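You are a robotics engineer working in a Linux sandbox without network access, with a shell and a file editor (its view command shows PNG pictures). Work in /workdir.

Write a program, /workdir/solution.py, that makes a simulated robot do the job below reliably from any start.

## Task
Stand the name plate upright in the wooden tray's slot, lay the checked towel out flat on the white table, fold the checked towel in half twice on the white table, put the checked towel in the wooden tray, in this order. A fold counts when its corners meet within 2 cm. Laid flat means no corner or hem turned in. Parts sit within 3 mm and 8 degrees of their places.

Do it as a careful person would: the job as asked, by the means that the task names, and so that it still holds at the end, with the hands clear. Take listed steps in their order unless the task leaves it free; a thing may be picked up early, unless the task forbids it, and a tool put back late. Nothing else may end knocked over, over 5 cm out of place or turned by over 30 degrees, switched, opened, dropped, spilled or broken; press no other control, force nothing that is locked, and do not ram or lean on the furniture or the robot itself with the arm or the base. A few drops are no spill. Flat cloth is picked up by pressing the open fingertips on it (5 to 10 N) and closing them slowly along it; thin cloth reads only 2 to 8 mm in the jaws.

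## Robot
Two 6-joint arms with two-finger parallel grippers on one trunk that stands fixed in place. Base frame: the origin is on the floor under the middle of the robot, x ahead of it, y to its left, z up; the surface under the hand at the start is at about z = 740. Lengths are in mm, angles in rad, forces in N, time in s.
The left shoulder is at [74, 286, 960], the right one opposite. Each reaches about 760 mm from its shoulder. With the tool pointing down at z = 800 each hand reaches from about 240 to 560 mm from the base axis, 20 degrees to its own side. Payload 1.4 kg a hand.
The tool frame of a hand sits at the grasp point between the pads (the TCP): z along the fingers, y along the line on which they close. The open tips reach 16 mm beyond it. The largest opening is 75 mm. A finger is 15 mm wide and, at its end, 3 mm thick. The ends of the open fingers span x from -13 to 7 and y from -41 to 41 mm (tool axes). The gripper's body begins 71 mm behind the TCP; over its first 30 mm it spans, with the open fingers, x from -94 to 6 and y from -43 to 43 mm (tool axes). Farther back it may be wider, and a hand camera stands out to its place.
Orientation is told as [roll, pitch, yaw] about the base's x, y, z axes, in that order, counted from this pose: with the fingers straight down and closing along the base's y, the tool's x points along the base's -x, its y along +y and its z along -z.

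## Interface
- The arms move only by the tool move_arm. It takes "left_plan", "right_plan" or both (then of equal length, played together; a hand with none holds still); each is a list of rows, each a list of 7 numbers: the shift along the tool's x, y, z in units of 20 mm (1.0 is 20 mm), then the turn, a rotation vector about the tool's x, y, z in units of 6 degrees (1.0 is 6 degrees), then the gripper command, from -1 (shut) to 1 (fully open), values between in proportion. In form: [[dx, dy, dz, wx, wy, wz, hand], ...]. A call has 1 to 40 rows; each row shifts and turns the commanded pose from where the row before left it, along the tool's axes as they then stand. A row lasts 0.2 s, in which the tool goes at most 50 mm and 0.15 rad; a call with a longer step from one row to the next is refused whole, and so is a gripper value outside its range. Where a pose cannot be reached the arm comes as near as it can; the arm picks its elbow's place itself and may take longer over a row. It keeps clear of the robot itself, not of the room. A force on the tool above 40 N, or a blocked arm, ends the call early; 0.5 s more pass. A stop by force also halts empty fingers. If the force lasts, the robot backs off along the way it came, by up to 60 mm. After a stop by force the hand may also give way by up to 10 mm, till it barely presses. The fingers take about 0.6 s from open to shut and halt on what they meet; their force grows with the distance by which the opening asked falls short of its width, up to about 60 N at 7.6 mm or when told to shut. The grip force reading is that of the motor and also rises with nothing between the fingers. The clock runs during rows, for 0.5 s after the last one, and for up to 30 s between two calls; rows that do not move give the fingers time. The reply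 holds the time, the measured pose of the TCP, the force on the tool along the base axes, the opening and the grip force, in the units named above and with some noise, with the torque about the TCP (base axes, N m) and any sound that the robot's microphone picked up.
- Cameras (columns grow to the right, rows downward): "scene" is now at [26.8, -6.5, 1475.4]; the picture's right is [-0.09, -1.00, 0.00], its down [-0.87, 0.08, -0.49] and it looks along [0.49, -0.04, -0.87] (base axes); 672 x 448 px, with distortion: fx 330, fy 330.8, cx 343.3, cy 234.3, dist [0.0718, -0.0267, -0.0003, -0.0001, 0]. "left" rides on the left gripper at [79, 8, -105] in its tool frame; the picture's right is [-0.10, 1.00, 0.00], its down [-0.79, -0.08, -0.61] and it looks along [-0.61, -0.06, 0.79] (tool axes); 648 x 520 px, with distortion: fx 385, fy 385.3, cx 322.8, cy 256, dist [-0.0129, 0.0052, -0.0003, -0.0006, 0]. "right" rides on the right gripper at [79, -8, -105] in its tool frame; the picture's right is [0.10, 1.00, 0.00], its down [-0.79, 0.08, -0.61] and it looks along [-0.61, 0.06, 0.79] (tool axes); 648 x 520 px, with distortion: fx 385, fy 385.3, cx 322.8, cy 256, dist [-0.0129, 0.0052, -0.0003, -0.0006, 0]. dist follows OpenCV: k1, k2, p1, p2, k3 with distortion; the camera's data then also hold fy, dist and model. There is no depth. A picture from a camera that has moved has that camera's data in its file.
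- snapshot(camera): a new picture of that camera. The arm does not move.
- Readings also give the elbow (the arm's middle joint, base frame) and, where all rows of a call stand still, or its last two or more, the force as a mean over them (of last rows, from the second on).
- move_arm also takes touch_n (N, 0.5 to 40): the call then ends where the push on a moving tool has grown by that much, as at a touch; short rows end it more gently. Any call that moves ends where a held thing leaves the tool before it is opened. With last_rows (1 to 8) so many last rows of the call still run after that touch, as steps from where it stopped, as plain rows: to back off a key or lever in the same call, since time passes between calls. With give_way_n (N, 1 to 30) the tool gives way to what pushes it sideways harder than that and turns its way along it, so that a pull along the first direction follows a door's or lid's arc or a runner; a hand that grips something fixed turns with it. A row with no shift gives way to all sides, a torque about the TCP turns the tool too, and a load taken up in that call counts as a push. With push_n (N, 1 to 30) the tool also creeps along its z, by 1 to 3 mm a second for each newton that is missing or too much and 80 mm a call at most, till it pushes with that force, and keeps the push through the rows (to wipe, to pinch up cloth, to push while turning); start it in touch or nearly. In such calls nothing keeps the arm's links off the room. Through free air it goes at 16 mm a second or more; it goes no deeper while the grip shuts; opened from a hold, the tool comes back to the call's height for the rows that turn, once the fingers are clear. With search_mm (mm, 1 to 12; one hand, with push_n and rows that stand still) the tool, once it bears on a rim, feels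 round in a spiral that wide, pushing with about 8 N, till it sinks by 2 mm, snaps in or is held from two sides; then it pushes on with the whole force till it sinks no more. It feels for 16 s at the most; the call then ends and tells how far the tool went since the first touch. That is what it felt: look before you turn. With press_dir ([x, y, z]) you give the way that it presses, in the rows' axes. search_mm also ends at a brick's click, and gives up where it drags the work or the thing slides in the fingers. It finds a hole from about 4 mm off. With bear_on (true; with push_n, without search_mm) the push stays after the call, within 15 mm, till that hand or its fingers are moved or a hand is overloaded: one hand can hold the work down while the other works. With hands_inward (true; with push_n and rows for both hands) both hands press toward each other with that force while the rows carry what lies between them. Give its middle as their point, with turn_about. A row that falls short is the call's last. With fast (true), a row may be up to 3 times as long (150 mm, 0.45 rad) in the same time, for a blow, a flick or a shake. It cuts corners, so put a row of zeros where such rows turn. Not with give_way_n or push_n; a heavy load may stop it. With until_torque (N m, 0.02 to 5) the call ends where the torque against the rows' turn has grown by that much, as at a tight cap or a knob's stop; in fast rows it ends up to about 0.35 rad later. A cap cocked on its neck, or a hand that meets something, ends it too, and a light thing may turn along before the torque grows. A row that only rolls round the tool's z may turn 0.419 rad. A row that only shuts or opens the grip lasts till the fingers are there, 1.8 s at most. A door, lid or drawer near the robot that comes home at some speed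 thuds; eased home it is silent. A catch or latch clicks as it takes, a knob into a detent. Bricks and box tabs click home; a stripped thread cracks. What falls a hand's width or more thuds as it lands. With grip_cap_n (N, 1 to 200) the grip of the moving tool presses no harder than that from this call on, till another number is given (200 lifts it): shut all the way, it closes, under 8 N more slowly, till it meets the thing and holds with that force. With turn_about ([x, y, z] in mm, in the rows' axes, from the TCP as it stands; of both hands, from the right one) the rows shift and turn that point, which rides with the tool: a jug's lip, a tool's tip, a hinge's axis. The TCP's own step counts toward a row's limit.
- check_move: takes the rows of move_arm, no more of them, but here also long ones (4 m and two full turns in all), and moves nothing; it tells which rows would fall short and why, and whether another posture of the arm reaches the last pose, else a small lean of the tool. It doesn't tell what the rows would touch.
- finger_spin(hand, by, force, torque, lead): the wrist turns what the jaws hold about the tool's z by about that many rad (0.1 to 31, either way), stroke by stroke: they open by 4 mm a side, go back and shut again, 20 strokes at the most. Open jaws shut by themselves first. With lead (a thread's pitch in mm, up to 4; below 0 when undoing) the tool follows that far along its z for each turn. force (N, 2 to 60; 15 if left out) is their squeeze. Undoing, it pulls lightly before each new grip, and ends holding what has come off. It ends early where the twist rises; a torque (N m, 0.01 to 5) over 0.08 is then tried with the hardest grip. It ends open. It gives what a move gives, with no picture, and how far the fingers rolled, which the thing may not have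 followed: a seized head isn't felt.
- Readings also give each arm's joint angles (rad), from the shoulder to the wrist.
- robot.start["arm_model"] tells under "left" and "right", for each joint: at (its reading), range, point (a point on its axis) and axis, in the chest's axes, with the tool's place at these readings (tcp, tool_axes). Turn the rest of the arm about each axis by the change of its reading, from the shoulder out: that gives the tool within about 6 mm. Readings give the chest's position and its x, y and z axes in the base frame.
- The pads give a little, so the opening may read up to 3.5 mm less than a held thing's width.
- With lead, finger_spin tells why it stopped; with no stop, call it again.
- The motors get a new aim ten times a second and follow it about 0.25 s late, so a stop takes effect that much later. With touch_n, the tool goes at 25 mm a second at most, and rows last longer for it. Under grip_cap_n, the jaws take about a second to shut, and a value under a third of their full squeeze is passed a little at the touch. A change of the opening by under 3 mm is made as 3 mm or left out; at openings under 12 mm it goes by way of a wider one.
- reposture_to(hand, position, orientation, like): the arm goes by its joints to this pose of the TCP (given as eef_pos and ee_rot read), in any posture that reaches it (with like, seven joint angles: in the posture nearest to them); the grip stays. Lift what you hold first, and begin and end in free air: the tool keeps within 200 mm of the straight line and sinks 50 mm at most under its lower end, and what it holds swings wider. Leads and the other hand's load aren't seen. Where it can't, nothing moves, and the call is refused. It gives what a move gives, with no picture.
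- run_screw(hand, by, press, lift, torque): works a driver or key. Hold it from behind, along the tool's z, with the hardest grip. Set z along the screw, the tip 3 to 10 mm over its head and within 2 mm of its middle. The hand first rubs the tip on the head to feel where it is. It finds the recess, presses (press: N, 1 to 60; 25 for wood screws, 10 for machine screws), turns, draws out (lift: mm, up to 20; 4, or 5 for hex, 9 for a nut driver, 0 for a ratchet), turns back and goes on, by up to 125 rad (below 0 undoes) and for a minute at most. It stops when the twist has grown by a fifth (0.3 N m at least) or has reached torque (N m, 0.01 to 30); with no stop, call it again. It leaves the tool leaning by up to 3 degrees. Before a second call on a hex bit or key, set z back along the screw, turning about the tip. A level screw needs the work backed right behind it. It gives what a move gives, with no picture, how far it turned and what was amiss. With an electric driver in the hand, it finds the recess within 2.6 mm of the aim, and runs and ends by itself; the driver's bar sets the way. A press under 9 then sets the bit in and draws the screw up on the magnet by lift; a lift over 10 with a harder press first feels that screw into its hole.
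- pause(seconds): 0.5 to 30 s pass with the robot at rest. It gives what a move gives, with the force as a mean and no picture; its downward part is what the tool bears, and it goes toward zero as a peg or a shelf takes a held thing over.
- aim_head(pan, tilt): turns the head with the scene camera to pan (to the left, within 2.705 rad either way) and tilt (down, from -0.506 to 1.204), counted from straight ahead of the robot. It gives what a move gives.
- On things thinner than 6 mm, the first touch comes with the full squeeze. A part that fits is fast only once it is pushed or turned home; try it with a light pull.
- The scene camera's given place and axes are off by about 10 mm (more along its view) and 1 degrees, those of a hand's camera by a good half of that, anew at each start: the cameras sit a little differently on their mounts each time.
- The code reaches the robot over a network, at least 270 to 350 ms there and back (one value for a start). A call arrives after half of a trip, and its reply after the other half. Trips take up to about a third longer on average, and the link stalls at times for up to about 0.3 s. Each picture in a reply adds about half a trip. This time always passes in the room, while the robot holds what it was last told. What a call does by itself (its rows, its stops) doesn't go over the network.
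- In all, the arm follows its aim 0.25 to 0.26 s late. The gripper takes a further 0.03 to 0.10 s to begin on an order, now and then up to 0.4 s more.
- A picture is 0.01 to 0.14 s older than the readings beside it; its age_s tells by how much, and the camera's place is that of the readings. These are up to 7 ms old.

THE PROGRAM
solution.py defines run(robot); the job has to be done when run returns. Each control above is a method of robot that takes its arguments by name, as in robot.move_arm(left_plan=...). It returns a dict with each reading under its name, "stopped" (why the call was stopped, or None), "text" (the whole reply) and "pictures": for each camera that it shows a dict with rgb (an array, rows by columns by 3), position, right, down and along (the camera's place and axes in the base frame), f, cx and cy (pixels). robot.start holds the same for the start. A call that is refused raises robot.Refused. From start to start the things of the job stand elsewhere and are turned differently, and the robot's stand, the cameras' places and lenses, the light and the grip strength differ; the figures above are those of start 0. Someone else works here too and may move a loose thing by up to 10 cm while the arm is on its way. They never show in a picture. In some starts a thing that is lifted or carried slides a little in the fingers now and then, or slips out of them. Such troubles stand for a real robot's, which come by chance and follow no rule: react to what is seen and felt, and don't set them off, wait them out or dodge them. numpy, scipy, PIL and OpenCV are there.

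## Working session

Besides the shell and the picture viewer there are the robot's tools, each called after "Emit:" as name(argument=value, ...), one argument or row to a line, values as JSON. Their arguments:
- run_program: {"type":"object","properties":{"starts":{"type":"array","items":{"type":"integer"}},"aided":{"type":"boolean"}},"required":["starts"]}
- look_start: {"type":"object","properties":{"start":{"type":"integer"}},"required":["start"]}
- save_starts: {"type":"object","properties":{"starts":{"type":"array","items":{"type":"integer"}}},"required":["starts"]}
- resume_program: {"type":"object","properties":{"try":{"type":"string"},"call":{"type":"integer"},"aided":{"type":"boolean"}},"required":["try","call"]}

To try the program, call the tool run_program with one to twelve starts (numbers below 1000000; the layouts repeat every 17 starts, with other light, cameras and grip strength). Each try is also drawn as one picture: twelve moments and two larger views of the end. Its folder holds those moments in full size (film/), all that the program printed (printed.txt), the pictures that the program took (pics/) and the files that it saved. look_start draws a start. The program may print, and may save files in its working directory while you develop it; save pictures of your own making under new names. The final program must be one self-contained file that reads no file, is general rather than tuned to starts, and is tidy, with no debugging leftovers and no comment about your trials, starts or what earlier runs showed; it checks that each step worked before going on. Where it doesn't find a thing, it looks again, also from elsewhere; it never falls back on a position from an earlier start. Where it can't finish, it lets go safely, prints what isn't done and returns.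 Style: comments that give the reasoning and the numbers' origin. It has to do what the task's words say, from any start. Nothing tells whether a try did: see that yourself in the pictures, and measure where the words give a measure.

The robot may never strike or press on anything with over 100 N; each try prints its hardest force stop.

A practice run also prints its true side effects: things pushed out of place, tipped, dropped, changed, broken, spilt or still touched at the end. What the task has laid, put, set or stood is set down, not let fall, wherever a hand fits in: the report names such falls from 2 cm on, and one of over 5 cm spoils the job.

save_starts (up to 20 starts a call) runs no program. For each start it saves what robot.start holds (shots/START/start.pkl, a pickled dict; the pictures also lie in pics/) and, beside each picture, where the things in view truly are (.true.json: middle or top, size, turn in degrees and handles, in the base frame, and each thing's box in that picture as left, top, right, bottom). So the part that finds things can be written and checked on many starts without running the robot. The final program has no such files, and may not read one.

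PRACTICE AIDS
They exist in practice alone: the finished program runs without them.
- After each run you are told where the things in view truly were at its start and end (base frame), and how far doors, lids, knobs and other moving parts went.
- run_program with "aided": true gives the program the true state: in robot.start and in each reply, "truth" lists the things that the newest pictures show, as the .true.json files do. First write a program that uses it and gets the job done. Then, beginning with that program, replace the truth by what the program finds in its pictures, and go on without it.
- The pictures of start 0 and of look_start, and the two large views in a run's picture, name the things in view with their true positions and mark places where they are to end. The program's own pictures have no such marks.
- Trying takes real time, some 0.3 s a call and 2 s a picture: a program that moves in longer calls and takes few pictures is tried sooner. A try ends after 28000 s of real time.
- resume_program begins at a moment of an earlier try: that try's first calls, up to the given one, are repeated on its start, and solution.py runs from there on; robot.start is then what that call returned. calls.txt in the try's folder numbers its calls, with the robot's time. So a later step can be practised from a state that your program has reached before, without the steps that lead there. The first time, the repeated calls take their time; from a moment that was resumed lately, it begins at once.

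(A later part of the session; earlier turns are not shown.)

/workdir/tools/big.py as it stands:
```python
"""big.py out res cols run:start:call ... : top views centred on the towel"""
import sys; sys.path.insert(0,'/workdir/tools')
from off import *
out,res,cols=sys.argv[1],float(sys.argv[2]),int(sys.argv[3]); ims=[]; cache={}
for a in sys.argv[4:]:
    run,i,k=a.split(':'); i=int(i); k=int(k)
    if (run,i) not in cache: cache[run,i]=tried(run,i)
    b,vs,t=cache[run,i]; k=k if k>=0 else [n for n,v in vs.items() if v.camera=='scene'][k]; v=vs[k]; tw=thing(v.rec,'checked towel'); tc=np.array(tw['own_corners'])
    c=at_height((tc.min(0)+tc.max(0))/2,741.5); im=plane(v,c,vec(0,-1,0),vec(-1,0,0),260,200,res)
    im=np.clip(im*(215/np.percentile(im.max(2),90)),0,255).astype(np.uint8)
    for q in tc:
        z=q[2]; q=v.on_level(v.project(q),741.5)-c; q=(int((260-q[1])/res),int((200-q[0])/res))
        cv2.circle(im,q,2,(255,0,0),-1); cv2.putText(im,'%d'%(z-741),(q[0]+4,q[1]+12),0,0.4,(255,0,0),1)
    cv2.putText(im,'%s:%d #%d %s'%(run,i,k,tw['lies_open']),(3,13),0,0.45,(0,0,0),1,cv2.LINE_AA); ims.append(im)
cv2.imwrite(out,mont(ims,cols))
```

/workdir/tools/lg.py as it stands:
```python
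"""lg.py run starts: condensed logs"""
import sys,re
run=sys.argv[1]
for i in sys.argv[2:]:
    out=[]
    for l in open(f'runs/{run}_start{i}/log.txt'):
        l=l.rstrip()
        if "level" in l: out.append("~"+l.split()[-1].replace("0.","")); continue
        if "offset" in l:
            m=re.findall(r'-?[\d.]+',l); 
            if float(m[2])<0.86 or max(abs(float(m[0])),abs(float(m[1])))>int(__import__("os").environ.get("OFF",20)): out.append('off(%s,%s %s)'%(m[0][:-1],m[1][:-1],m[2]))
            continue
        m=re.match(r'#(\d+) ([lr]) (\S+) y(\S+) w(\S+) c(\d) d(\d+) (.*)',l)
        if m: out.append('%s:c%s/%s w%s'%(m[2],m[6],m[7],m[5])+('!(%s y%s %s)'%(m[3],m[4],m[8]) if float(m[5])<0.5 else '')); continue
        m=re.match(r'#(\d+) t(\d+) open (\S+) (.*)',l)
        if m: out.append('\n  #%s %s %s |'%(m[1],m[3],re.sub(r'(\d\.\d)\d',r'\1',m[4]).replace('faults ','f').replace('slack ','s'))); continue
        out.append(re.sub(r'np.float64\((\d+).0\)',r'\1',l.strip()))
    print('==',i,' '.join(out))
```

```bash
cd /workdir; python tools/lg.py 052 0 1 2 3 4 5 | sed 's/ ~-\?[0-9]*//g' | cut -c1-330; cat tools/seq.py
```

```text
== 0 
  #49 0.3(0,29,0,0) [7, 4, 2] 0.1 1.7 0.6 1.7 f209 s-15 | corner [-8.2  1.2] l:c3/25 w2.3 
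  #60 0.2(3,2,32,153) [6, 3, 3] 0.7 2.0 0.6 1.3 f215 s5 | corner [-13.3  -9.2] r:c0/39 w2.3 span 316 lag 24 
  #72 0.76(66,1,0,20) [51] 0.3 1.6 1.4 0.3 f109 s31 | 
  #78 0.89(2,1,0,0) [74, 6] 0.1 1.9 0.9 0.0 f34 s11 | insets [14, 164, 84, 14] l:c2/24 w2.3 r:c1/66 w2.3 span 354 lag 14 
  #98 0.97(3,0,0,3) [88] 0.0 0.0 0.2 0.1 f2 s4 | nick 0 0.90 0.70 nick 2 1.13 0.82 insets [14, 14, 164, 14] l:c3/15 w2.3 r:c0/10 w1.9 span 406 lag 15 
  #126 0.98(3,1,0,0) [87] 0.1 0.0 0.9 0.0 f1 s10 | nick 0 0.94 1.04 nick 2 2.46 0.93 l:c3/140 w2.3 r:c0/138 w2.3 span 424 lag 3 #155 t337 FOLD [401.  -6.] -97.0 [440. 158.] 38 true 216,48,0 210,67,3 -222,70,1 -217,66,0 gaps [19, 7, 433, 432, 439, 427] r:c1/203 w1.9 #172 t379 FOLD [447. -34.] 176.0 [220. 190.] 12 true -70,25,0 -8
  #173 0.23(0,2,3,0) [11, 4] 0.4 2.0 0.6 1.4 f215 s-0 | l:c3/96 w3.0 
  #181 0.16(4,1,17,4) [3, 2, 2] 1.0 1.4 1.6 1.9 f241 s0 | 
  #188 0.16(4,1,16,4) [3, 2, 2] 1.0 1.4 1.7 1.9 f241 s0 | OutOfReach open_up:1632 pinch:1407 
  #200 0.22(2,0,0,1) [8, 5, 3] 0.7 2.0 1.4 1.4 f233 s34 | l:c0/23 w2.3 
  #218 0.24(0,0,0,0) [8, 4, 2] 0.7 0.6 0.6 1.4 f120 s1 | l:c0/29 w2.7 
  #230 0.2(152,36,0,3) [4, 3, 2] 0.8 0.6 0.6 2.0 f177 s-1 | r:c2/14 w8.4 span 338 lag 19 
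  #248 0.44(16,0,15,0) [17, 15, 2] 0.9 0.6 1.2 1.7 f167 s8 | Trouble run:1737 run:1554 open_up:1633 lay_diagonal:1646 dev_state:1843 time
== 1 
  #50 0.3(0,20,0,0) [4, 3, 2] 0.6 0.7 0.6 1.6 f203 s-16 | off(-18,14 0.65) l:c1/20 w8.1 
  #61 0.17(149,164,1,0) [6, 3, 3] 0.3 1.7 1.4 1.7 f234 s4 | 
  #68 0.17(149,165,1,0) [6, 3, 3] 0.3 1.7 1.4 1.7 f234 s5 | r:c2/59 w2.6 STOP fell short {'left': array([418., 233., 921.]), 'right': array([434.,  74., 751.])} time: 171.4 Lost open_up:1633 lay_diagonal:1643 stretch:1441 carry_pair:1434 carry:1431 
  #83 0.23(6,21,3,0) [5, 4, 3] 0.5 2.0 1.7 1.4 f240 s7 | l:c2/73 w2.6 
  #92 0.23(0,0,73,69) [4, 4, 4] 0.6 1.7 1.4 1.7 f236 s5 | off(0,12 0.85) r:c1/40 w9.6 span 348 lag 21 
  #108 0.54(21,8,0,0) [25, 5, 3] 0.1 1.7 0.6 1.3 f91 s-2 | 
  #114 0.64(10,7,1,3) [57] 0.1 0.9 0.6 0.7 f22 s7 | insets [14, 64, 14, 164] l:c2/62 w2.3 r:c1/35 w2.0 span 334 lag 13 
  #134 0.94(5,13,0,0) [86] 0.0 0.1 0.5 0.3 f1 s9 | nick 0 0.98 1.11 nick 2 0.70 0.43 off(-8,22 0.55) nick 2 0.83 0.85 off(4,-6 0.84) off(28,-14 0.92) off(34,-12 0.93) l:c2/50 w0.0!(589,168 y-81 r1.6 M0.11 z21 F12) r:c1/51 w1.7 Lost improve:1574 hem_pass:1666 take:1372 pinch:1418 
  #168 0.95(5,2,0,0) [88] 0.0 0.3 0.5 0.2 f1 s10 | nick 0 0.87 1.00 nick 1 1.17 0.95 nick 2 0.60 0.52 off(0,20 0.55) nick 2 1.19 1.11 off(22,-14 0.85) off(36,-10 0.89) unreachable right [ 692.7 -226.4] OutOfReach improve:1574 hem_pass:1666 take:1371 match:1363 peer:1348 pinch_pose:1338 
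  #189 0.97(1,2,0,0) [88] 0.0 0.6 0.4 0.3 f0 s4 | corner [-17.9   7.8] l:c3/9 w2.0 
  #205 0.99(5,3,0,-15) [85] 0.4 0.1 0.6 0.1 f0 s2 | nick 0 1.10 0.50 off(22,20 0.97) nick 2 0.03 0.48 nick 2 0.00 0.32 turn over 2 -1 l:c2/117 w2.3 r:c1/102 w2.3 span 424 lag 11 
  #239 0.64(0,6,6,1) [22] 0.8 0.7 0.1 0.1 f88 s6 | l:c2/23 w2.3 r:c0/36 w2.3 span 424 lag 15 
  #262 0.98(0,0,5,2) [85] 0.0 0.1 1.3 0.4 f5 s8 | Trouble run:1737 run:1548 dev_state:1843 time
== 2 
  #49 0.3(0,29,0,0) [7, 4, 2] 0.2 1.7 0.6 1.7 f208 s-16 | corner [ 0.7 -3.6] l:c3/16 w2.5 
  #60 0.22(9,1,20,149) [8, 5, 2] 0.7 1.4 0.6 1.7 f183 s5 | r:c0/52 w2.2 span 338 lag 17 
  #74 0.86(43,1,0,22) [55] 0.3 1.7 1.9 1.2 f92 s18 | 
  #80 0.95(0,1,0,4) [83] 1.9 0.3 0.1 0.0 f12 s7 | insets [144, 14, 14, 14] l:c2/19 w2.2 r:c1/32 w0.0!(491,-161 y86 r0.5 M-0.03 z12 F1) Lost improve:1585 hem_pass:1666 take:1372 pinch:1418 
  #97 0.94(0,1,0,13) [83] 0.1 0.1 2.0 0.3 f12 s14 | insets [14, 14, 144, 14] l:c2/19 w2.3 r:c1/32 w0.0!(492,-159 y84 r1.1 M0.01 z12 F1) Lost improve:1585 hem_pass:1666 take:1372 pinch:1418 
  #115 0.94(0,1,0,13) [83] 0.1 0.1 2.0 0.3 f12 s16 | corner [  8.8 -11.1] r:c1/40 w0.0!(494,-145 y36 r3.2 M0.00 z12 F1) Lost fetch:1597 pinch:1418 
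  #124 0.94(0,1,0,13) [83] 0.1 0.1 2.0 0.2 f12 s16 | insets [14, 14, 144, 14] l:c2/19 w2.1 r:c1/32 w0.0!(492,-159 y82 r1.3 M-0.02 z13 F0) Lost improve:1585 hem_pass:1666 take:1372 pinch:1418 
  #141 0.95(0,1,0,13) [83] 0.1 0.1 2.0 0.2 f12 s11 | r:c1/60 w0.0!(486,-128 y2 r3.8 M-0.03 z15 F0) Lost fetch:1597 pinch:1418 
  #150 0.95(0,1,0,13) [83] 0.1 0.2 2.0 0.2 f12 s11 | insets [14, 14, 144, 14] l:c2/15 w2.1 r:c1/32 w0.0!(491,-159 y79 r1.3 M-0.04 z13 F1) Lost improve:1585 hem_pass:1666 take:1372 pinch:1418 
  #168 0.94(0,1,0,13) [83] 0.1 0.4 2.0 0.2 f13 s12 | r:c1/150 w0.0!(390,-100 y-15 r3.7 M0.04 z21 F-1) Lost fetch:1597 pinch:1418 
  #177 0.94(0,1,0,13) [83] 0.1 0.4 2.0 0.2 f13 s13 | insets [14, 64, 144, 14] l:c2/70 w2.4 r:c1/34 w0.0!(495,-154 y76 r1.4 M-0.01 z12 F1) Lost improve:1585 hem_pass:1666 take:1372 pinch:1418 
  #194 0.83(0,1,0,13) [69, 4] 0.1 1.7 1.9 0.1 f42 s55 | corner [-3.  -3.2] r:c0/47 w0.0!(278,-55 y117 r0.3 M-0.01 z3 F9) Lost fetch:1597 pinch:1418 
  #204 0.83(8,1,0,13) [69, 2] 0.1 1.7 2.0 0.2 f41 s44 | insets [14, 164, 144, 14] l:c3/92 w1.9 r:c0/17 w2.2 STOP fell short {'left': array([423., 131., 841.]), 'right': array([349., -74., 836.])} time: 462.1 Lost improve:1585 hem_pass:1668 lay_hem:1674 stretch:1441 carry_pair:1434 carry:1431 
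  #224 0.67(22,1,1,11) [36, 12, 9] 0.1 0.9 2.0 1.7 f132 s82 | r:c0/52 w1.8 
  #239 0.71(25,1,0,13) [46, 17] 2.0 1.3 0.1 0.1 f95 s71 | insets [440, 440, 14, 14] l:c2/16 w2.5 r:c1/18 w2.5 span 424 lag 8 
  #261 0.99(7,0,0,1) [88] 0.0 0.0 0.2 0.2 f0 s8 | Trouble run:1737 run:1548 dev_state:1843 time
== 3 
  #49 0.3(0,29,0,0) [7, 3, 2] 0.1 1.4 0.6 1.7 f203 s-13 | corner [0.8 3.7] l:c3/30 w2.3 
  #59 0.24(0,0,42,143) [7, 2, 2] 0.7 1.4 1.4 1.7 f237 s17 | r:c0/40 w3.1 span 294 lag 12 
  #72 0.65(31,0,0,19) [39, 6] 0.2 2.0 0.6 0.4 f117 s8 | 
  #78 0.79(6,0,0,0) [69, 3, 3] 0.0 1.2 1.4 0.1 f55 s81 | insets [14, 124, 124, 14] l:c3/20 w2.3 r:c0/117 w8.6 STOP fell short {'left': array([347., 158., 827.]), 'right': array([323., -65., 820.])} time: 208.8 Lost improve:1585 hem_pass:1668 lay_hem:1674 stretch:1441 carry_pair:1434 carry:1431 
  #99 0.4(2,0,0,23) [8, 8, 6] 0.0 0.6 1.4 1.4 f181 s22 | corner [0.  1.9] l:c2/29 w2.0 
  #108 0.26(0,2,167,0) [12, 5, 2] 1.1 0.6 1.7 2.0 f203 s11 | r:c0/38 w2.0 span 480 lag 17 
  #129 0.45(25,1,31,0) [26] 0.0 1.7 0.6 1.6 f143 s-3 | 
  #135 0.46(12,1,13,0) [26, 6, 4] 0.0 2.0 0.6 1.1 f136 s-5 | corner [ 0.5 -2.9] OutOfReach open_up:1622 pinch:1407 
  #142 0.47(12,1,13,0) [28, 7, 4] 0.0 1.9 0.6 1.2 f136 s14 | l:c2/30 w6.6 
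  #156 0.47(10,1,14,0) [30, 10, 3] 0.1 1.6 0.6 1.4 f142 s14 | corner [ 0.2 -0.2] l:c1/21 w2.3 
  #168 0.25(0,165,1,4) [11, 3, 2] 0.7 1.4 1.7 2.0 f227 s7 | r:c2/90 w6.2 span 351 lag 24 
  #181 0.58(4,37,13,2) [31, 7, 6] 0.0 1.4 0.6 1.5 f135 s6 | 
  #187 0.67(4,1,0,2) [31, 30, 5] 0.0 0.2 2.0 1.7 f153 s6 | corner [0.3 2. ] l:c1/15 w2.3 
  #200 0.41(0,152,0,3) [25, 6, 4] 0.1 1.6 1.4 1.7 f183 s1 | corner [2.1 3.8] r:c3/29 w2.0 span 480 lag 16 
  #219 0.5(8,27,20,19) [23, 4, 4] 0.0 1.0 0.6 1.7 f140 s1 | 
  #225 0.58(6,1,10,16) [57, 3] 0.1 0.6 0.6 0.0 f75 s8 | Trouble run:1737 run:1548 dev_state:1843 time
== 4 
  #49 0.3(0,29,0,0) [4, 3, 3] 0.8 1.1 0.6 1.7 f211 s-18 | corner [ 3.8 10.6] l:c3/23 w2.6 
  #60 0.27(0,0,6,149) [11, 7, 3] 0.4 1.7 0.6 1.7 f207 s2 | r:c1/52 w3.5 span 392 lag 15 
  #75 0.5(0,0,0,21) [27, 6, 4] 0.1 1.6 0.6 1.5 f107 s6 | 
  #81 0.55(0,0,0,1) [35, 17] 0.2 0.7 1.4 1.7 f140 s2 | l:c3/32 w2.0 
  #92 0.27(4,2,0,144) [14, 3, 3] 0.4 0.6 0.6 1.3 f122 s10 | corner [ 30.9 -11. ] r:c1/44 w2.3 span 437 lag 20 
  #109 0.56(0,0,0,19) [32, 7, 3] 1.6 0.6 1.2 0.1 f120 s1 | keep right 372.81326969545836 l:c2/24 w2.3 span 420 lag 16 
  #134 0.84(14,2,0,1) [79] 0.0 0.6 1.4 0.6 f33 s0 | insets [14, 14, 440, 440] l:c3/22 w2.3 r:c0/13 w2.6 span 424 lag 19 
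  #155 0.97(2,0,0,0) [88] 0.1 0.2 0.2 0.1 f0 s8 | nick 0 1.07 1.04 nick 2 1.54 1.08 l:c3/141 w2.6 r:c0/129 w2.6 span 424 lag 10 #184 t434 FOLD [424.  98.] -89.0 [439. 159.] 44 true 204,79,0 184,83,2 -231,75,2 -228,71,0 gaps [20, 5, 433, 416, 436, 413] l:c1/198 w2.0 #201 t476 FOLD [422.  15.] 64.0 [248. 205.] 5 true -9,27,0 -29,-
  #202 0.25(0,0,0,0) [5, 5, 4] 0.8 1.9 1.7 1.2 f246 s5 | corner [-0.9 -0.4] l:c0/90 w2.6 
  #212 0.21(0,35,16,0) [9, 3, 2] 0.5 1.7 0.6 1.6 f193 s26 | off(6,12 0.79) r:c3/11 w2.3 span 250 lag 15 
  #226 0.43(0,0,4,4) [19, 3, 3] 0.3 1.7 0.6 1.6 f157 s6 | Trouble run:1737 run:1554 open_up:1633 lay_diagonal:1646 dev_state:1843 time
== 5 
  #49 0.3(0,29,0,0) [6, 4, 2] 0.1 1.4 0.6 1.7 f214 s-4 | corner [-4.1  2.3] l:c3/19 w2.3 
  #59 0.22(19,1,1,149) [7, 6, 5] 0.4 1.7 0.6 0.6 f189 s48 | corner [-16.6  -2.6] r:c0/18 w2.0 span 369 lag 14 STOP stopped in row 22 (right hand): the held thing left the tool; the commanded pose is now the measured one {'left': array([472., 181., 868.]), 'right': array([ 480., -176.,  874.])} time: 170.5 Lost open_up:1633 lay_d
  #80 0.79(4,0,7,14) [59, 9, 3] 0.1 1.4 1.7 0.5 f79 s3 | insets [14, 204, 164, 14] unreachable right [635.5 131.2] OutOfReach improve:1585 hem_pass:1666 take:1371 match:1363 peer:1348 pinch_pose:1338 
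  #81 0.79(4,0,7,14) [59, 9, 3] 0.1 1.4 1.7 0.5 f79 s4 | r:c0/52 w0.0!(402,-108 y-43 r-1.6 M-0.10 z2 F6) Lost fetch:1597 pinch:1418 
  #94 0.77(11,0,7,15) [59, 9, 3] 0.1 1.4 1.7 0.5 f78 s5 | insets [14, 204, 164, 14] l:c2/62 w2.0 r:c3/66 w2.3 STOP fell short {'left': array([611., 113., 853.]), 'right': array([399.,  50., 823.])} time: 248.7 Lost improve:1585 hem_pass:1668 lay_hem:1674 stretch:1441 carry_pair:1434 carry:1431 
  #115 0.51(11,0,0,2) [30, 17] 0.1 0.6 1.7 2.0 f129 s1 | corner [ -3.9 -20.8] r:c0/47 w0.0!(432,-72 y-40 r-1.4 M-0.06 z2 F6) Lost fetch:1597 pinch:1418 
  #127 0.52(3,0,0,3) [28, 20] 0.1 0.7 1.7 2.0 f141 s4 | l:c3/28 w2.7 
  #135 0.2(5,0,0,153) [6, 3, 3] 1.1 1.6 1.4 1.7 f240 s9 | off(12,6 0.84) 
  #142 0.21(5,0,0,152) [4, 3, 3] 0.7 0.6 0.6 1.9 f169 s1 | OutOfReach open_up:1632 pinch:1407 
  #154 0.31(7,0,0,0) [18, 2] 0.2 0.6 2.0 1.4 f151 s32 | l:c2/57 w2.0 
  #167 0.38(7,0,0,0) [17, 11, 7] 0.1 1.3 1.7 2.0 f192 s12 | corner [-3.9 -1.6] l:c0/41 w0.0!(277,18 y-109 r-0.8 M0.03 z3 F4) Lost open_up:1622 pinch:1418 
  #177 0.39(5,0,0,0) [21, 11, 3] 0.2 1.7 2.0 1.3 f188 s14 | corner [5.8 0.4] OutOfReach open_up:1622 pinch:1407 
  #184 0.39(5,0,0,0) [28, 13, 3] 0.1 1.4 1.7 2.0 f179 s8 | r:c1/99 w2.0 
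  #200 0.41(6,0,0,0) [36] 0.1 1.4 1.7 2.0 f153 s25 | insets [14, 204, 440, 440] corner [-3.1 -2.7] l:c0/21 w2.0 
  #211 0.28(156,5,0,0) [7, 7, 6] 0.4 0.6 0.6 1.4 f148 s5 | corner [-0.9 -4.3] r:c2/53 w0.0!(397,5 y-1 r-0.5 M-0.01 z4 F12) 
  #221 0.28(156,4,0,0) [8, 7, 6] 0.1 1.9 1.7 1.3 f216 s14 | Trouble run:1737 run:1555 improve:1584 open_up:1628 dev_state:1843 time
"""seq.py out run res starts... : the scene pictures of the cloth stage from above"""
import sys; sys.path.insert(0,'/workdir/tools')
from off import *
out,run,res=sys.argv[1],sys.argv[2],float(sys.argv[3])
starts=[int(a) for a in sys.argv[4:]] or sorted(int(d.split('start')[1]) for d in glob.glob(f'runs/{run}_start*'))
import os; first=int(os.environ.get('FIRST',5)); last=int(os.environ.get('LAST',99))
rows=[]
for i in starts:
    b,vs,t=tried(run,i); sc=[(k,v) for k,v in vs.items() if v.camera=='scene'][first:last]; row=[]
    for k,v in sc:
        c=vec(max(t[0]-10,450),max(t[1]+400,0),741.5); im=plane(v,c,vec(0,-1,0),vec(-1,0,0),330,260,res)
        tw=thing(v.rec,'checked towel')
        for q in (tw['own_corners'] if tw else []):
            q=v.on_level(v.project(np.array(q)),741.5)-c
            cv2.circle(im,(int((330-q[1])/res),int((260-q[0])/res)),2,(255,0,0),-1)
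        cv2.putText(im,'%d #%d %s'%(i,k,tw and tw['lies_open']),(3,13),0,0.45,(0,255,255),1,cv2.LINE_AA); row.append(im)
    rows.append(row)
n=max(len(r) for r in rows); z=next(r for r in rows if r)[0]*0; cols=int(os.environ.get('COLS',n))
cv2.imwrite(out,mont([im for r in rows for im in r+[z]*((n-len(r)) if cols==n else 0)],cols))
```

```bash
cd /workdir && python tools/lg.py 052 6 7 8 9 11 13 | sed 's/ ~-\?[0-9]*//g; s/\(stretch\|carry_pair\|lay_hem\|hem_pass\|improve\|take\|match\|peer\|dev_state\|run\):[0-9]* //g' | cut -c1-260; grep -h FOLD runs/052_*/log.txt; LAST=13 python tools/seq.py tmp/v.png 052 2.9 0 1 2 3 4 5
```

```text
== 6 
  #50 0.3(0,29,0,0) [7, 4, 2] 0.1 1.7 0.6 1.7 f210 s-15 | corner [-13.5  10.6] l:c3/29 w2.3 
  #61 0.26(4,1,24,153) [8, 6, 4] 0.6 1.7 0.6 1.6 f212 s13 | corner [-8.8 -8.4] r:c0/47 w1.8 span 316 lag 19 
  #73 0.66(31,21,0,25) [35, 12] 0.0 1.7 0.6 1.3 f99 s7 | 
  #79 0.73(54,19,0,2) [60] 0.0 1.3 0.6 0.1 f69 s3 | insets [14, 304, 164, 14] l:c2/27 w2.1 r:c1/70 w2.1 span 274 lag 10 STOP fell short {'left': array([ 392.,  186., 1069.]), 'right': array([ 396.,  -40., 1055.])} time: 219.4 Lost carry:1431 
  #101 0.23(0,21,0,0) [11, 5, 3] 0.3 0.6 0.6 1.2 f121 s7 | corner [-16.7  -4. ] l:c3/16 w1.8 
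  #115 0.25(0,0,152,6) [7, 5, 3] 0.6 1.3 0.7 1.6 f212 s3 | r:c0/31 w2.1 span 409 lag 17 
  #132 0.4(0,19,0,0) [19, 7, 3] 0.0 0.6 0.6 1.7 f87 s-4 | 
  #138 0.42(0,19,0,0) [21, 7, 2] 0.0 0.6 0.6 1.6 f78 s9 | corner [-10.1   4.3] l:c3/30 w2.3 
  #147 0.29(0,0,13,142) [25, 5, 3] 0.5 0.8 1.7 1.8 f168 s48 | r:c1/9 w2.1 span 365 lag 21 
  #164 0.48(0,22,0,17) [16, 6, 5] 0.1 1.8 0.6 1.3 f157 s-4 | keep left 393.0646661458007 off(26,-16 0.76) off(20,-14 0.75) 
  #175 0.54(0,7,0,17) [53] 0.1 2.0 0.6 1.3 f85 s-7 | r:c1/39 w3.1 span 355 lag 14 
  #189 0.47(0,49,0,18) [18, 5, 5] 0.2 1.8 0.6 1.3 f150 s-9 | keep left 390.82697001147824 off(32,-16 0.83) off(26,-14 0.78) r:c0/35 w0.0!(504,-142 y123 r0.4 M-0.28 z1 F8) Lost open_up:1633 lay_diagonal:1658 pinch:1418 
  #210 0.56(0,5,0,2) [50, 4] 0.1 0.1 0.6 1.3 f82 s3 | insets [14, 14, 14, 284] l:c3/24 w2.3 r:c0/21 w2.3 span 424 lag 8 
  #232 0.93(0,0,13,0) [80] 0.1 0.1 1.4 0.2 f16 s4 | insets [14, 14, 364, 14] l:c2/15 w2.1 r:c1/20 w2.3 span 424 lag 5 
  #254 1.0(0,2,5,2) [88] 0.1 0.1 0.2 0.1 f0 s3 | Trouble time
== 7 
  #49 0.3(0,29,0,0) [4, 4, 2] 0.7 2.0 0.6 1.4 f230 s10 | off(-6,4 0.65) l:c0/26 w5.1 
  #60 0.19(134,102,3,0) [4, 4, 3] 1.0 1.7 1.4 0.6 f211 s15 | off(16,-6 0.81) r:c2/23 w3.0 span 294 lag 25 
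  #76 0.24(7,0,3,0) [6, 2] 0.5 1.6 0.6 0.6 f38 s7 | error sheets:811 reds:805 at:762 sample:561 OpenCV(4.12.0) /io/opencv/modules/imgproc/src/imgwarp.cpp:1703: error: (-215:Assertion failed) !_map1.empty() in function 'remap' 
== 8 
  #49 0.3(0,28,0,0) [4, 3, 2] 0.6 0.7 0.6 1.7 f210 s-22 | corner [-5.1  0.1] l:c3/20 w2.3 
  #60 0.24(2,31,0,152) [2, 2, 2] 1.2 0.6 0.6 1.4 f51 s2 | off(4,2 0.76) r:c0/32 w3.4 span 338 lag 15 
  #74 0.59(16,42,0,26) [31, 8, 3] 0.1 0.6 0.6 1.2 f67 s15 | 
  #80 0.67(0,27,0,0) [57] 1.7 0.6 1.4 0.1 f54 s20 | insets [184, 14, 224, 14] corner [-4.5 -0.4] l:c2/54 w0.0!(496,75 y-69 r0.3 M-0.02 z2 F8) Lost open_up:1622 pinch:1418 
  #89 0.68(0,1,0,4) [58] 1.7 0.6 1.4 0.1 f45 s38 | insets [224, 14, 224, 14] corner [-5.  -2.8] l:c2/17 w2.3 
  #99 0.24(0,0,152,0) [5, 4, 3] 0.9 1.3 1.7 2.0 f242 s25 | r:c0/36 w3.8 span 382 lag 18 
  #114 0.41(15,13,24,0) [15, 7, 3] 0.0 0.6 0.6 1.4 f78 s41 | 
  #120 0.47(0,13,0,0) [14, 11, 6] 0.1 0.6 0.6 1.6 f63 s27 | corner [-3.8 -2. ] l:c3/10 w1.9 
  #129 0.32(0,12,14,159) [7, 3, 3] 0.1 1.7 2.0 1.6 f219 s8 | r:c1/46 w0.0!(434,-36 y-15 r0.4 M0.00 z3 F2) 
  #138 0.31(0,12,14,158) [4, 3, 3] 0.1 1.7 2.0 1.3 f216 s-9 | r:c1/41 w3.0 span 449 lag 17 
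  #154 0.39(0,45,0,37) [13, 3, 3] 0.1 0.6 0.6 1.8 f68 s3 | 
  #160 0.42(0,12,0,0) [14, 9, 6] 0.1 0.6 0.6 1.5 f62 s10 | corner [-5.8 -2.9] l:c2/22 w1.5 
  #169 0.29(0,0,171,2) [10, 9, 2] 0.4 1.6 1.6 0.6 f196 s23 | r:c0/47 w4.6 span 433 lag 21 
  #184 0.41(28,10,40,0) [19, 9] 0.2 0.6 0.6 1.6 f60 s15 | 
  #190 0.48(0,10,2,0) [14, 13, 5] 0.2 0.6 0.6 1.6 f56 s19 | corner [-4.8 -4. ] l:c3/12 w1.9 
  #199 0.29(0,7,7,161) [6, 3, 3] 0.6 0.6 0.6 1.4 f117 s-15 | r:c0/55 w3.0 span 416 lag 15 
  #214 0.34(0,7,0,41) [13, 6, 3] 0.1 0.6 0.6 1.7 f59 s2 | Trouble open_up:1633 lay_diagonal:1646 time
== 9 
  #49 0.3(0,29,0,0) [4, 4, 2] 0.7 1.7 2.0 1.3 f244 s-1 | off(-10,14 0.66) l:c0/20 w3.6 
  #58 0.2(124,68,1,0) [3, 2, 2] 0.5 2.0 1.4 1.6 f237 s1 | r:c2/37 w1.8 span 294 lag 21 
  #71 0.26(10,0,2,2) [10, 6, 4] 0.8 1.7 1.9 1.4 f233 s173 | 
  #77 0.31(4,0,3,1) [12, 8, 3] 0.7 1.4 1.7 0.6 f193 s1 | l:c0/11 w5.3 
  #87 0.2(167,86,1,0) [3, 3, 2] 0.9 2.0 1.4 1.4 f258 s38 | r:c2/54 w2.2 span 294 lag 14 
  #103 0.32(42,0,2,0) [8, 7, 2] 0.7 0.6 0.6 1.4 f82 s14 | 
  #109 0.43(2,0,2,0) [18, 13, 9] 0.3 0.7 2.0 1.7 f208 s69 | corner [-0.3 -5.3] l:c3/26 w2.1 
  #118 0.29(0,0,6,146) [7, 3, 3] 0.7 1.4 1.7 0.6 f219 s1 | r:c1/35 w2.5 span 293 lag 17 
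  #128 0.47(5,29,0,21) [26, 7, 3] 0.6 0.6 0.6 1.3 f55 s13 | 
  #134 0.52(6,0,0,1) [40, 6, 3] 0.3 0.6 0.6 0.5 f14 s1 | insets [14, 14, 14, 14] unreachable right [ 143.6 -209.1] OutOfReach pinch_pose:1338 
  #135 0.52(6,0,0,1) [40, 6, 3] 0.3 0.6 0.6 0.5 f12 s2 | corner [ 9.7 -4.9] r:c0/18 w1.7 
  #149 0.53(9,3,0,0) [34, 10] 0.5 2.0 0.6 1.2 f108 s7 | l:c3/31 w2.2 
  #160 0.24(0,2,7,144) [11] 0.5 2.0 1.7 1.4 f230 s28 | r:c1/46 w3.4 span 316 lag 23 
  #172 0.37(6,11,0,17) [10, 5, 5] 0.1 0.6 0.6 1.4 f75 s13 | 
  #178 0.44(8,0,0,0) [41] 0.6 0.9 1.7 0.1 f90 s-8 | insets [14, 284, 164, 14] off(-6,6 0.85) l:c3/8 w2.2 r:c2/48 w2.1 STOP fell short {'left': array([305., 190., 778.]), 'right': array([441.,   4., 798.])} time: 450.7 Lost carry:1431 
  #197 0.48(7,0,0,0) [45] 0.6 1.3 1.7 0.1 f92 s2 | insets [14, 324, 164, 14] l:c3/14 w2.5 r:c2/49 w2.1 STOP fell short {'left': array([345., 193., 786.]), 'right': array([474.,  12., 810.])} time: 491.6 Lost carry:1431 
  #217 0.34(8,0,13,10) [18, 13, 3] 0.2 0.6 0.6 1.6 f75 s21 | off(-2,10 0.84) r:c0/66 w2.2 
  #234 0.39(2,0,0,10) [24, 9, 6] 0.3 0.6 0.6 1.5 f82 s-8 | Trouble time
== 11 
  #49 0.3(0,29,0,0) [4, 4, 3] 0.2 1.7 0.6 1.7 f204 s9 | corner [-2.3  3.7] l:c3/19 w2.3 
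  #59 0.22(0,1,18,153) [7, 5, 4] 0.7 0.6 1.4 1.7 f225 s23 | corner [-7.5 -7.4] r:c0/20 w2.0 span 360 lag 24 
  #73 0.59(36,14,0,26) [32, 11] 0.0 1.6 0.6 1.4 f129 s1 | 
  #79 0.66(6,3,0,0) [41, 20, 6] 1.5 1.4 1.4 0.0 f126 s23 | insets [440, 440, 204, 14] corner [-1.2  3.7] l:c2/54 w0.0!(517,230 y-68 r-0.1 M-0.05 z2 F7) Lost open_up:1622 pinch:1418 
  #89 0.68(7,0,0,0) [50, 20] 0.2 1.4 1.4 0.1 f107 s24 | insets [14, 344, 204, 14] corner [-3.1  0.3] l:c3/29 w1.8 
  #101 0.28(8,0,7,138) [14, 8, 3] 0.1 0.6 2.0 1.6 f176 s40 | corner [ 1.3 -3.7] r:c1/28 w2.3 span 423 lag 15 
  #118 0.31(0,0,6,14) [8, 4, 3] 0.5 0.6 0.6 1.9 f115 s34 | 
  #124 0.35(0,0,4,0) [9, 6, 6] 0.9 1.7 2.0 1.7 f225 s6 | corner [ 7.6 -3.9] l:c1/30 w3.0 
  #138 0.24(3,169,2,0) [7, 6, 2] 1.2 0.6 0.6 1.4 f185 s-7 | r:c3/28 w2.9 span 338 lag 14 
  #155 0.39(6,42,9,42) [19, 13] 0.4 1.3 0.6 0.6 f95 s33 | 
  #161 0.42(6,0,3,6) [20, 16] 0.3 1.4 0.6 0.6 f104 s16 | corner [-1.8  1.6] l:c0/17 w1.7 
  #171 0.22(162,10,1,4) [8, 7, 4] 0.5 1.7 1.4 1.7 f229 s-4 | r:c3/54 w2.3 span 360 lag 27 
  #185 0.61(38,0,0,14) [29, 6, 2] 0.1 0.7 0.6 1.7 f131 s3 | 
  #191 0.65(16,0,0,8) [39, 18] 1.6 1.3 1.6 0.0 f125 s13 | insets [440, 440, 104, 14] l:c1/21 w2.3 r:c2/21 w2.2 span 334 lag 13 
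  #215 0.92(10,0,0,0) [83] 0.2 1.6 1.4 0.2 f13 s5 | Trouble time
== 13 
  #49 0.3(0,29,0,0) [4, 3, 2] 0.6 0.7 0.6 1.7 f205 s-19 | corner [-9.5 18.6] l:c3/26 w2.3 
  #59 0.26(0,0,1,148) [10, 3, 3] 0.6 0.6 0.6 2.0 f205 s37 | off(8,14 0.85) r:c1/60 w3.7 span 412 lag 13 
  #76 0.31(0,0,7,21) [8, 7, 4] 0.7 0.6 0.6 1.7 f102 s16 | 
  #82 0.36(0,16,7,3) [25, 4] 0.1 2.0 0.6 0.6 f62 s-11 | corner [-10.9   9.7] l:c3/21 w2.1 
  #94 0.29(1,8,2,140) [7, 4, 3] 0.7 2.0 0.6 1.4 f177 s7 | corner [ 22.6 -14.1] r:c1/38 w2.5 span 434 lag 12 
  #113 0.51(0,36,0,14) [27, 7, 2] 0.1 2.0 0.6 1.3 f98 s3 | 
  #119 0.56(0,0,0,7) [39, 4, 4] 0.1 2.0 0.6 0.2 f85 s4 | insets [14, 224, 14, 14] unreachable left [ 32.  196.4] OutOfReach pinch_pose:1338 
  #120 0.56(0,0,0,7) [39, 5, 4] 0.1 2.0 0.6 0.2 f92 s29 | corner [-0.1  1.5] l:c0/42 w0.0!(471,99 y-91 r0.2 M-0.04 z2 F7) Lost fetch:1597 pinch:1418 
  #130 0.57(0,0,0,6) [38, 7, 6] 0.2 1.7 2.0 0.6 f132 s0 | insets [14, 164, 440, 440] l:c0/48 w2.3 r:c1/23 w2.1 STOP fell short {'left': array([485.,  96., 805.]), 'right': array([302., -88., 764.])} time: 320.8 Lost carry:1431 
  #150 0.32(9,14,0,0) [9, 8, 5] 0.9 0.6 0.6 1.4 f116 s10 | l:c1/45 w2.3 
  #166 0.35(6,0,0,0) [13, 6, 5] 0.6 1.7 2.0 1.4 f213 s3 | l:c3/34 w2.3 
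  #177 0.3(0,0,10,184) [9, 5, 4] 0.4 1.4 1.7 2.0 f230 s-6 | r:c0/51 w2.8 span 338 lag 13 
  #192 0.59(0,0,0,58) [32, 7, 2] 0.0 1.7 0.6 1.4 f105 s12 | 
  #198 0.65(0,0,0,9) [60] 1.6 1.3 1.3 0.1 f77 s18 | insets [440, 440, 164, 14] l:c2/27 w2.3 r:c1/25 w2.1 span 272 lag 12 
  #220 0.76(8,0,0,17) [71] 0.1 0.2 1.4 0.1 f54 s7 | insets [14, 14, 284, 14] l:c3/11 w2.5 r:c0/22 w2.3 span 424 lag 9 
  #243 0.98(0,0,0,1) [88] 0.1 0.2 0.2 0.1 f0 s6 | Trouble time
#155 t337 FOLD [401.  -6.] -97.0 [440. 158.] 38 true 216,48,0 210,67,3 -222,70,1 -217,66,0 gaps [19, 7, 433, 432, 439, 427]
#172 t379 FOLD [447. -34.] 176.0 [220. 190.] 12 true -70,25,0 -86,-76,2 -77,-93,3 -13,-63,0 gaps [103, 71, 106, 19, 119, 74]
#184 t434 FOLD [424.  98.] -89.0 [439. 159.] 44 true 204,79,0 184,83,2 -231,75,2 -228,71,0 gaps [20, 5, 433, 416, 436, 413]
#201 t476 FOLD [422.  15.] 64.0 [248. 205.] 5 true -9,27,0 -29,-74,0 -20,-105,0 100,-66,0 gaps [103, 127, 144, 32, 133, 130]
```

View /workdir/tmp/v.png

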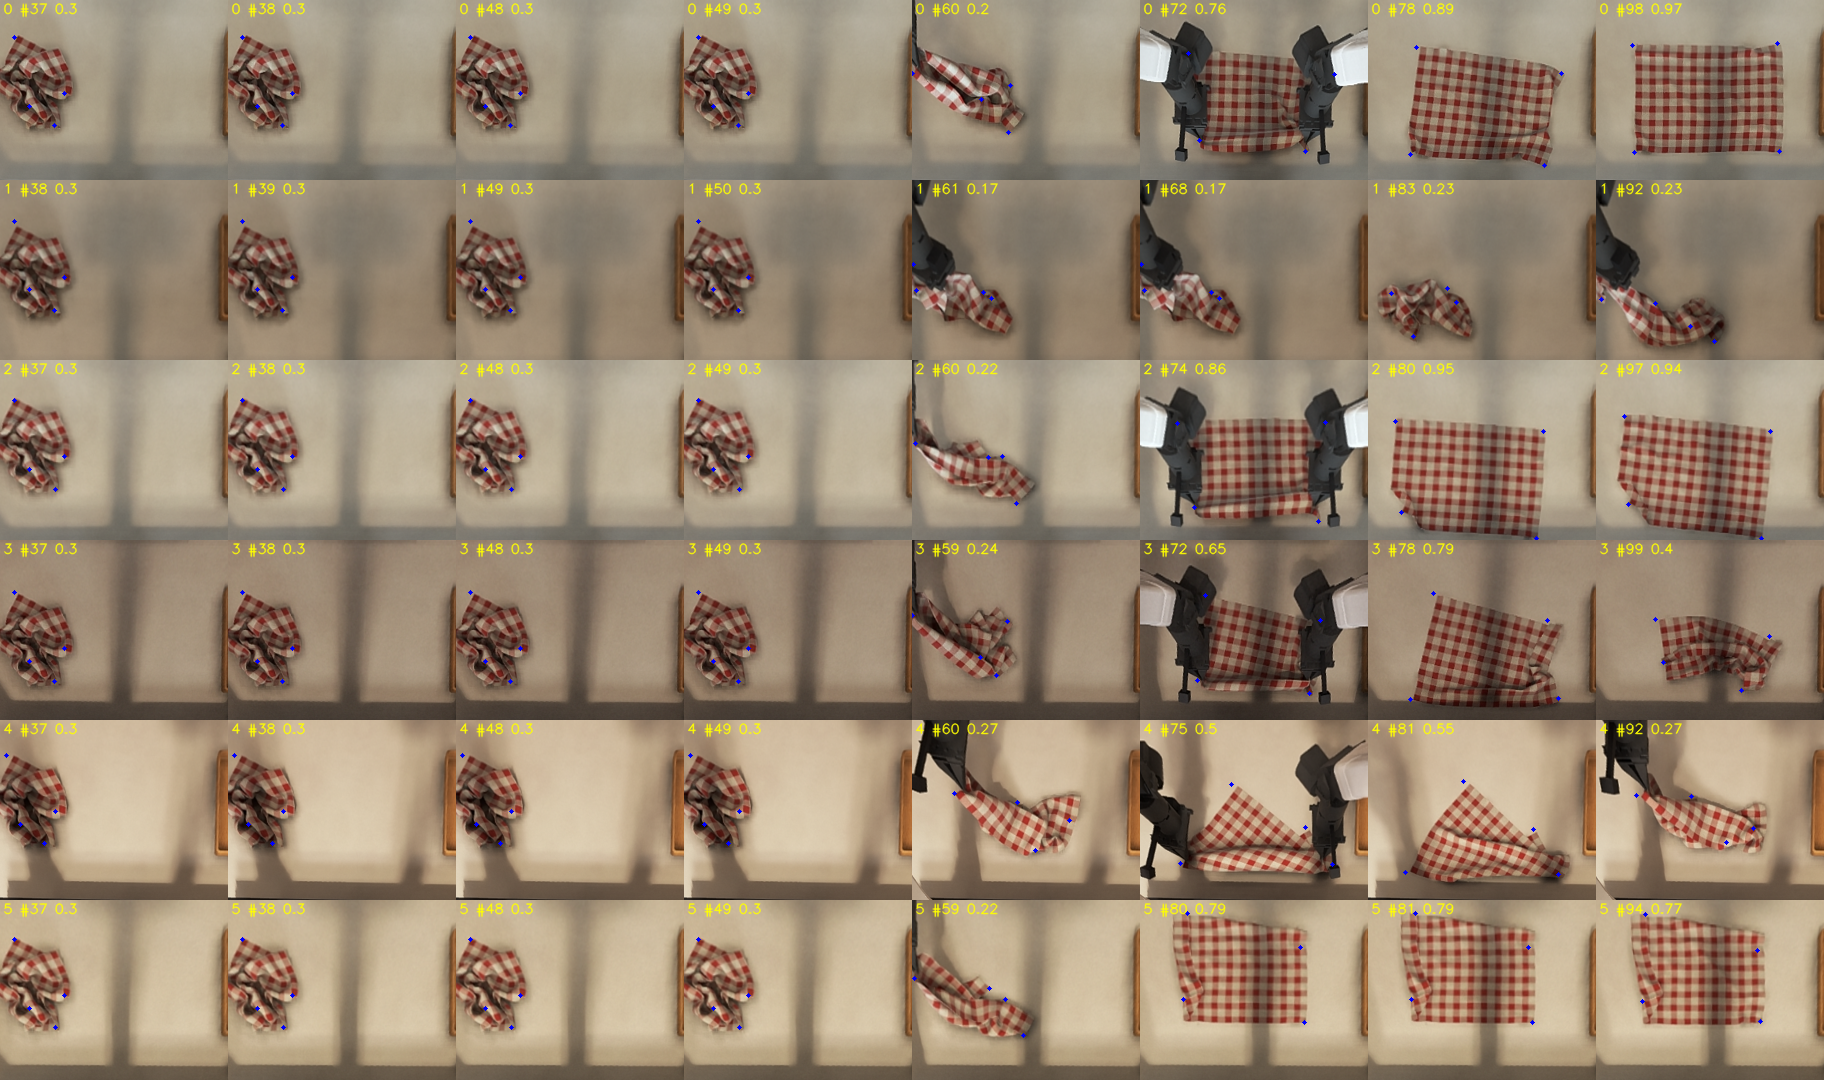

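```bash
cd /workdir && FIRST=9 LAST=19 python tools/seq.py tmp/v.png 052 3.4 6 8 9 11 13 4 7
```

```text
(no output)
```

View /workdir/tmp/v.png

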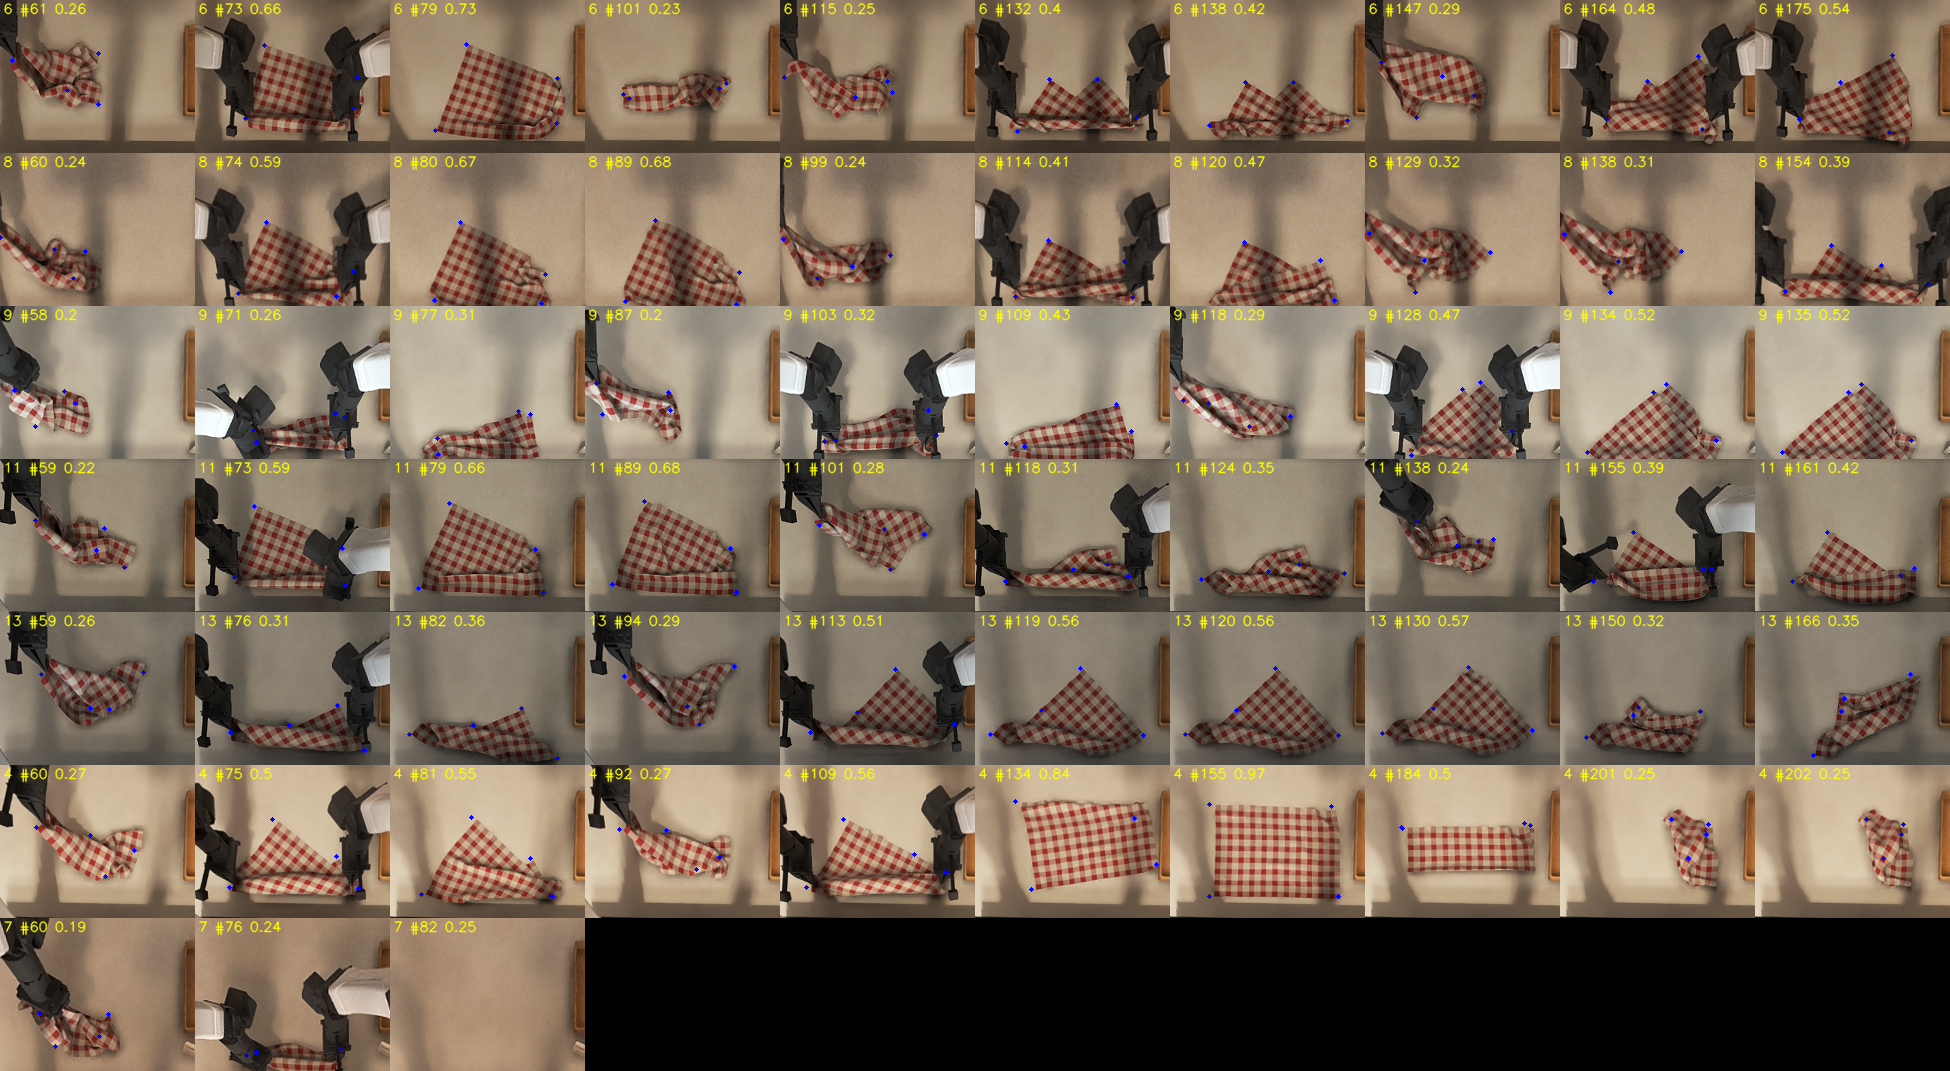

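```bash
cd /workdir && python tools/big.py tmp/v.png 0.9 3 052:0:126 052:0:155 052:0:172 052:4:155 052:4:184 052:4:201; grep -h -A6 'level' runs/052_start4/log.txt | tail -0; grep -h ' w[0-9]' runs/052_start0/log.txt | sed -n 7,9p;  grep -h ' w[0-9]' runs/052_start4/log.txt | sed -n 8,10p; grep -h ' w[0-9]' runs/051_start16/log.txt | tail -4
```

```text
#147 l 407,202 y-89 w2.3 c3 d140 r-1.4 M-0.01 z1 F4
#147 r 409,-200 y88 w2.3 c0 d138 r0.7 M0.01 z2 F5
#164 r 398,-6 y-6 w1.9 c1 d203 r-0.4 M-0.04 z3 F9
#175 l 418,297 y-91 w2.6 c3 d141 r-1.0 M-0.04 z1 F7
#175 r 404,-99 y89 w2.6 c0 d129 r0.4 M-0.03 z2 F7
#193 l 426,103 y0 w2.0 c1 d198 r-0.0 M-0.08 z3 F6
#102 l 412,202 y-88 w2.0 c3 d134 r-0.9 M-0.01 z1 F6
#102 r 420,-196 y91 w2.6 c1 d123 r0.3 M-0.03 z2 F7
#119 r 424,8 y0 w3.2 c3 d202 r0.5 M0.06 z4 F8
#136 r 368,-2 y94 w2.0 c3 d151 r0.3 M0.03 z6 F7
```

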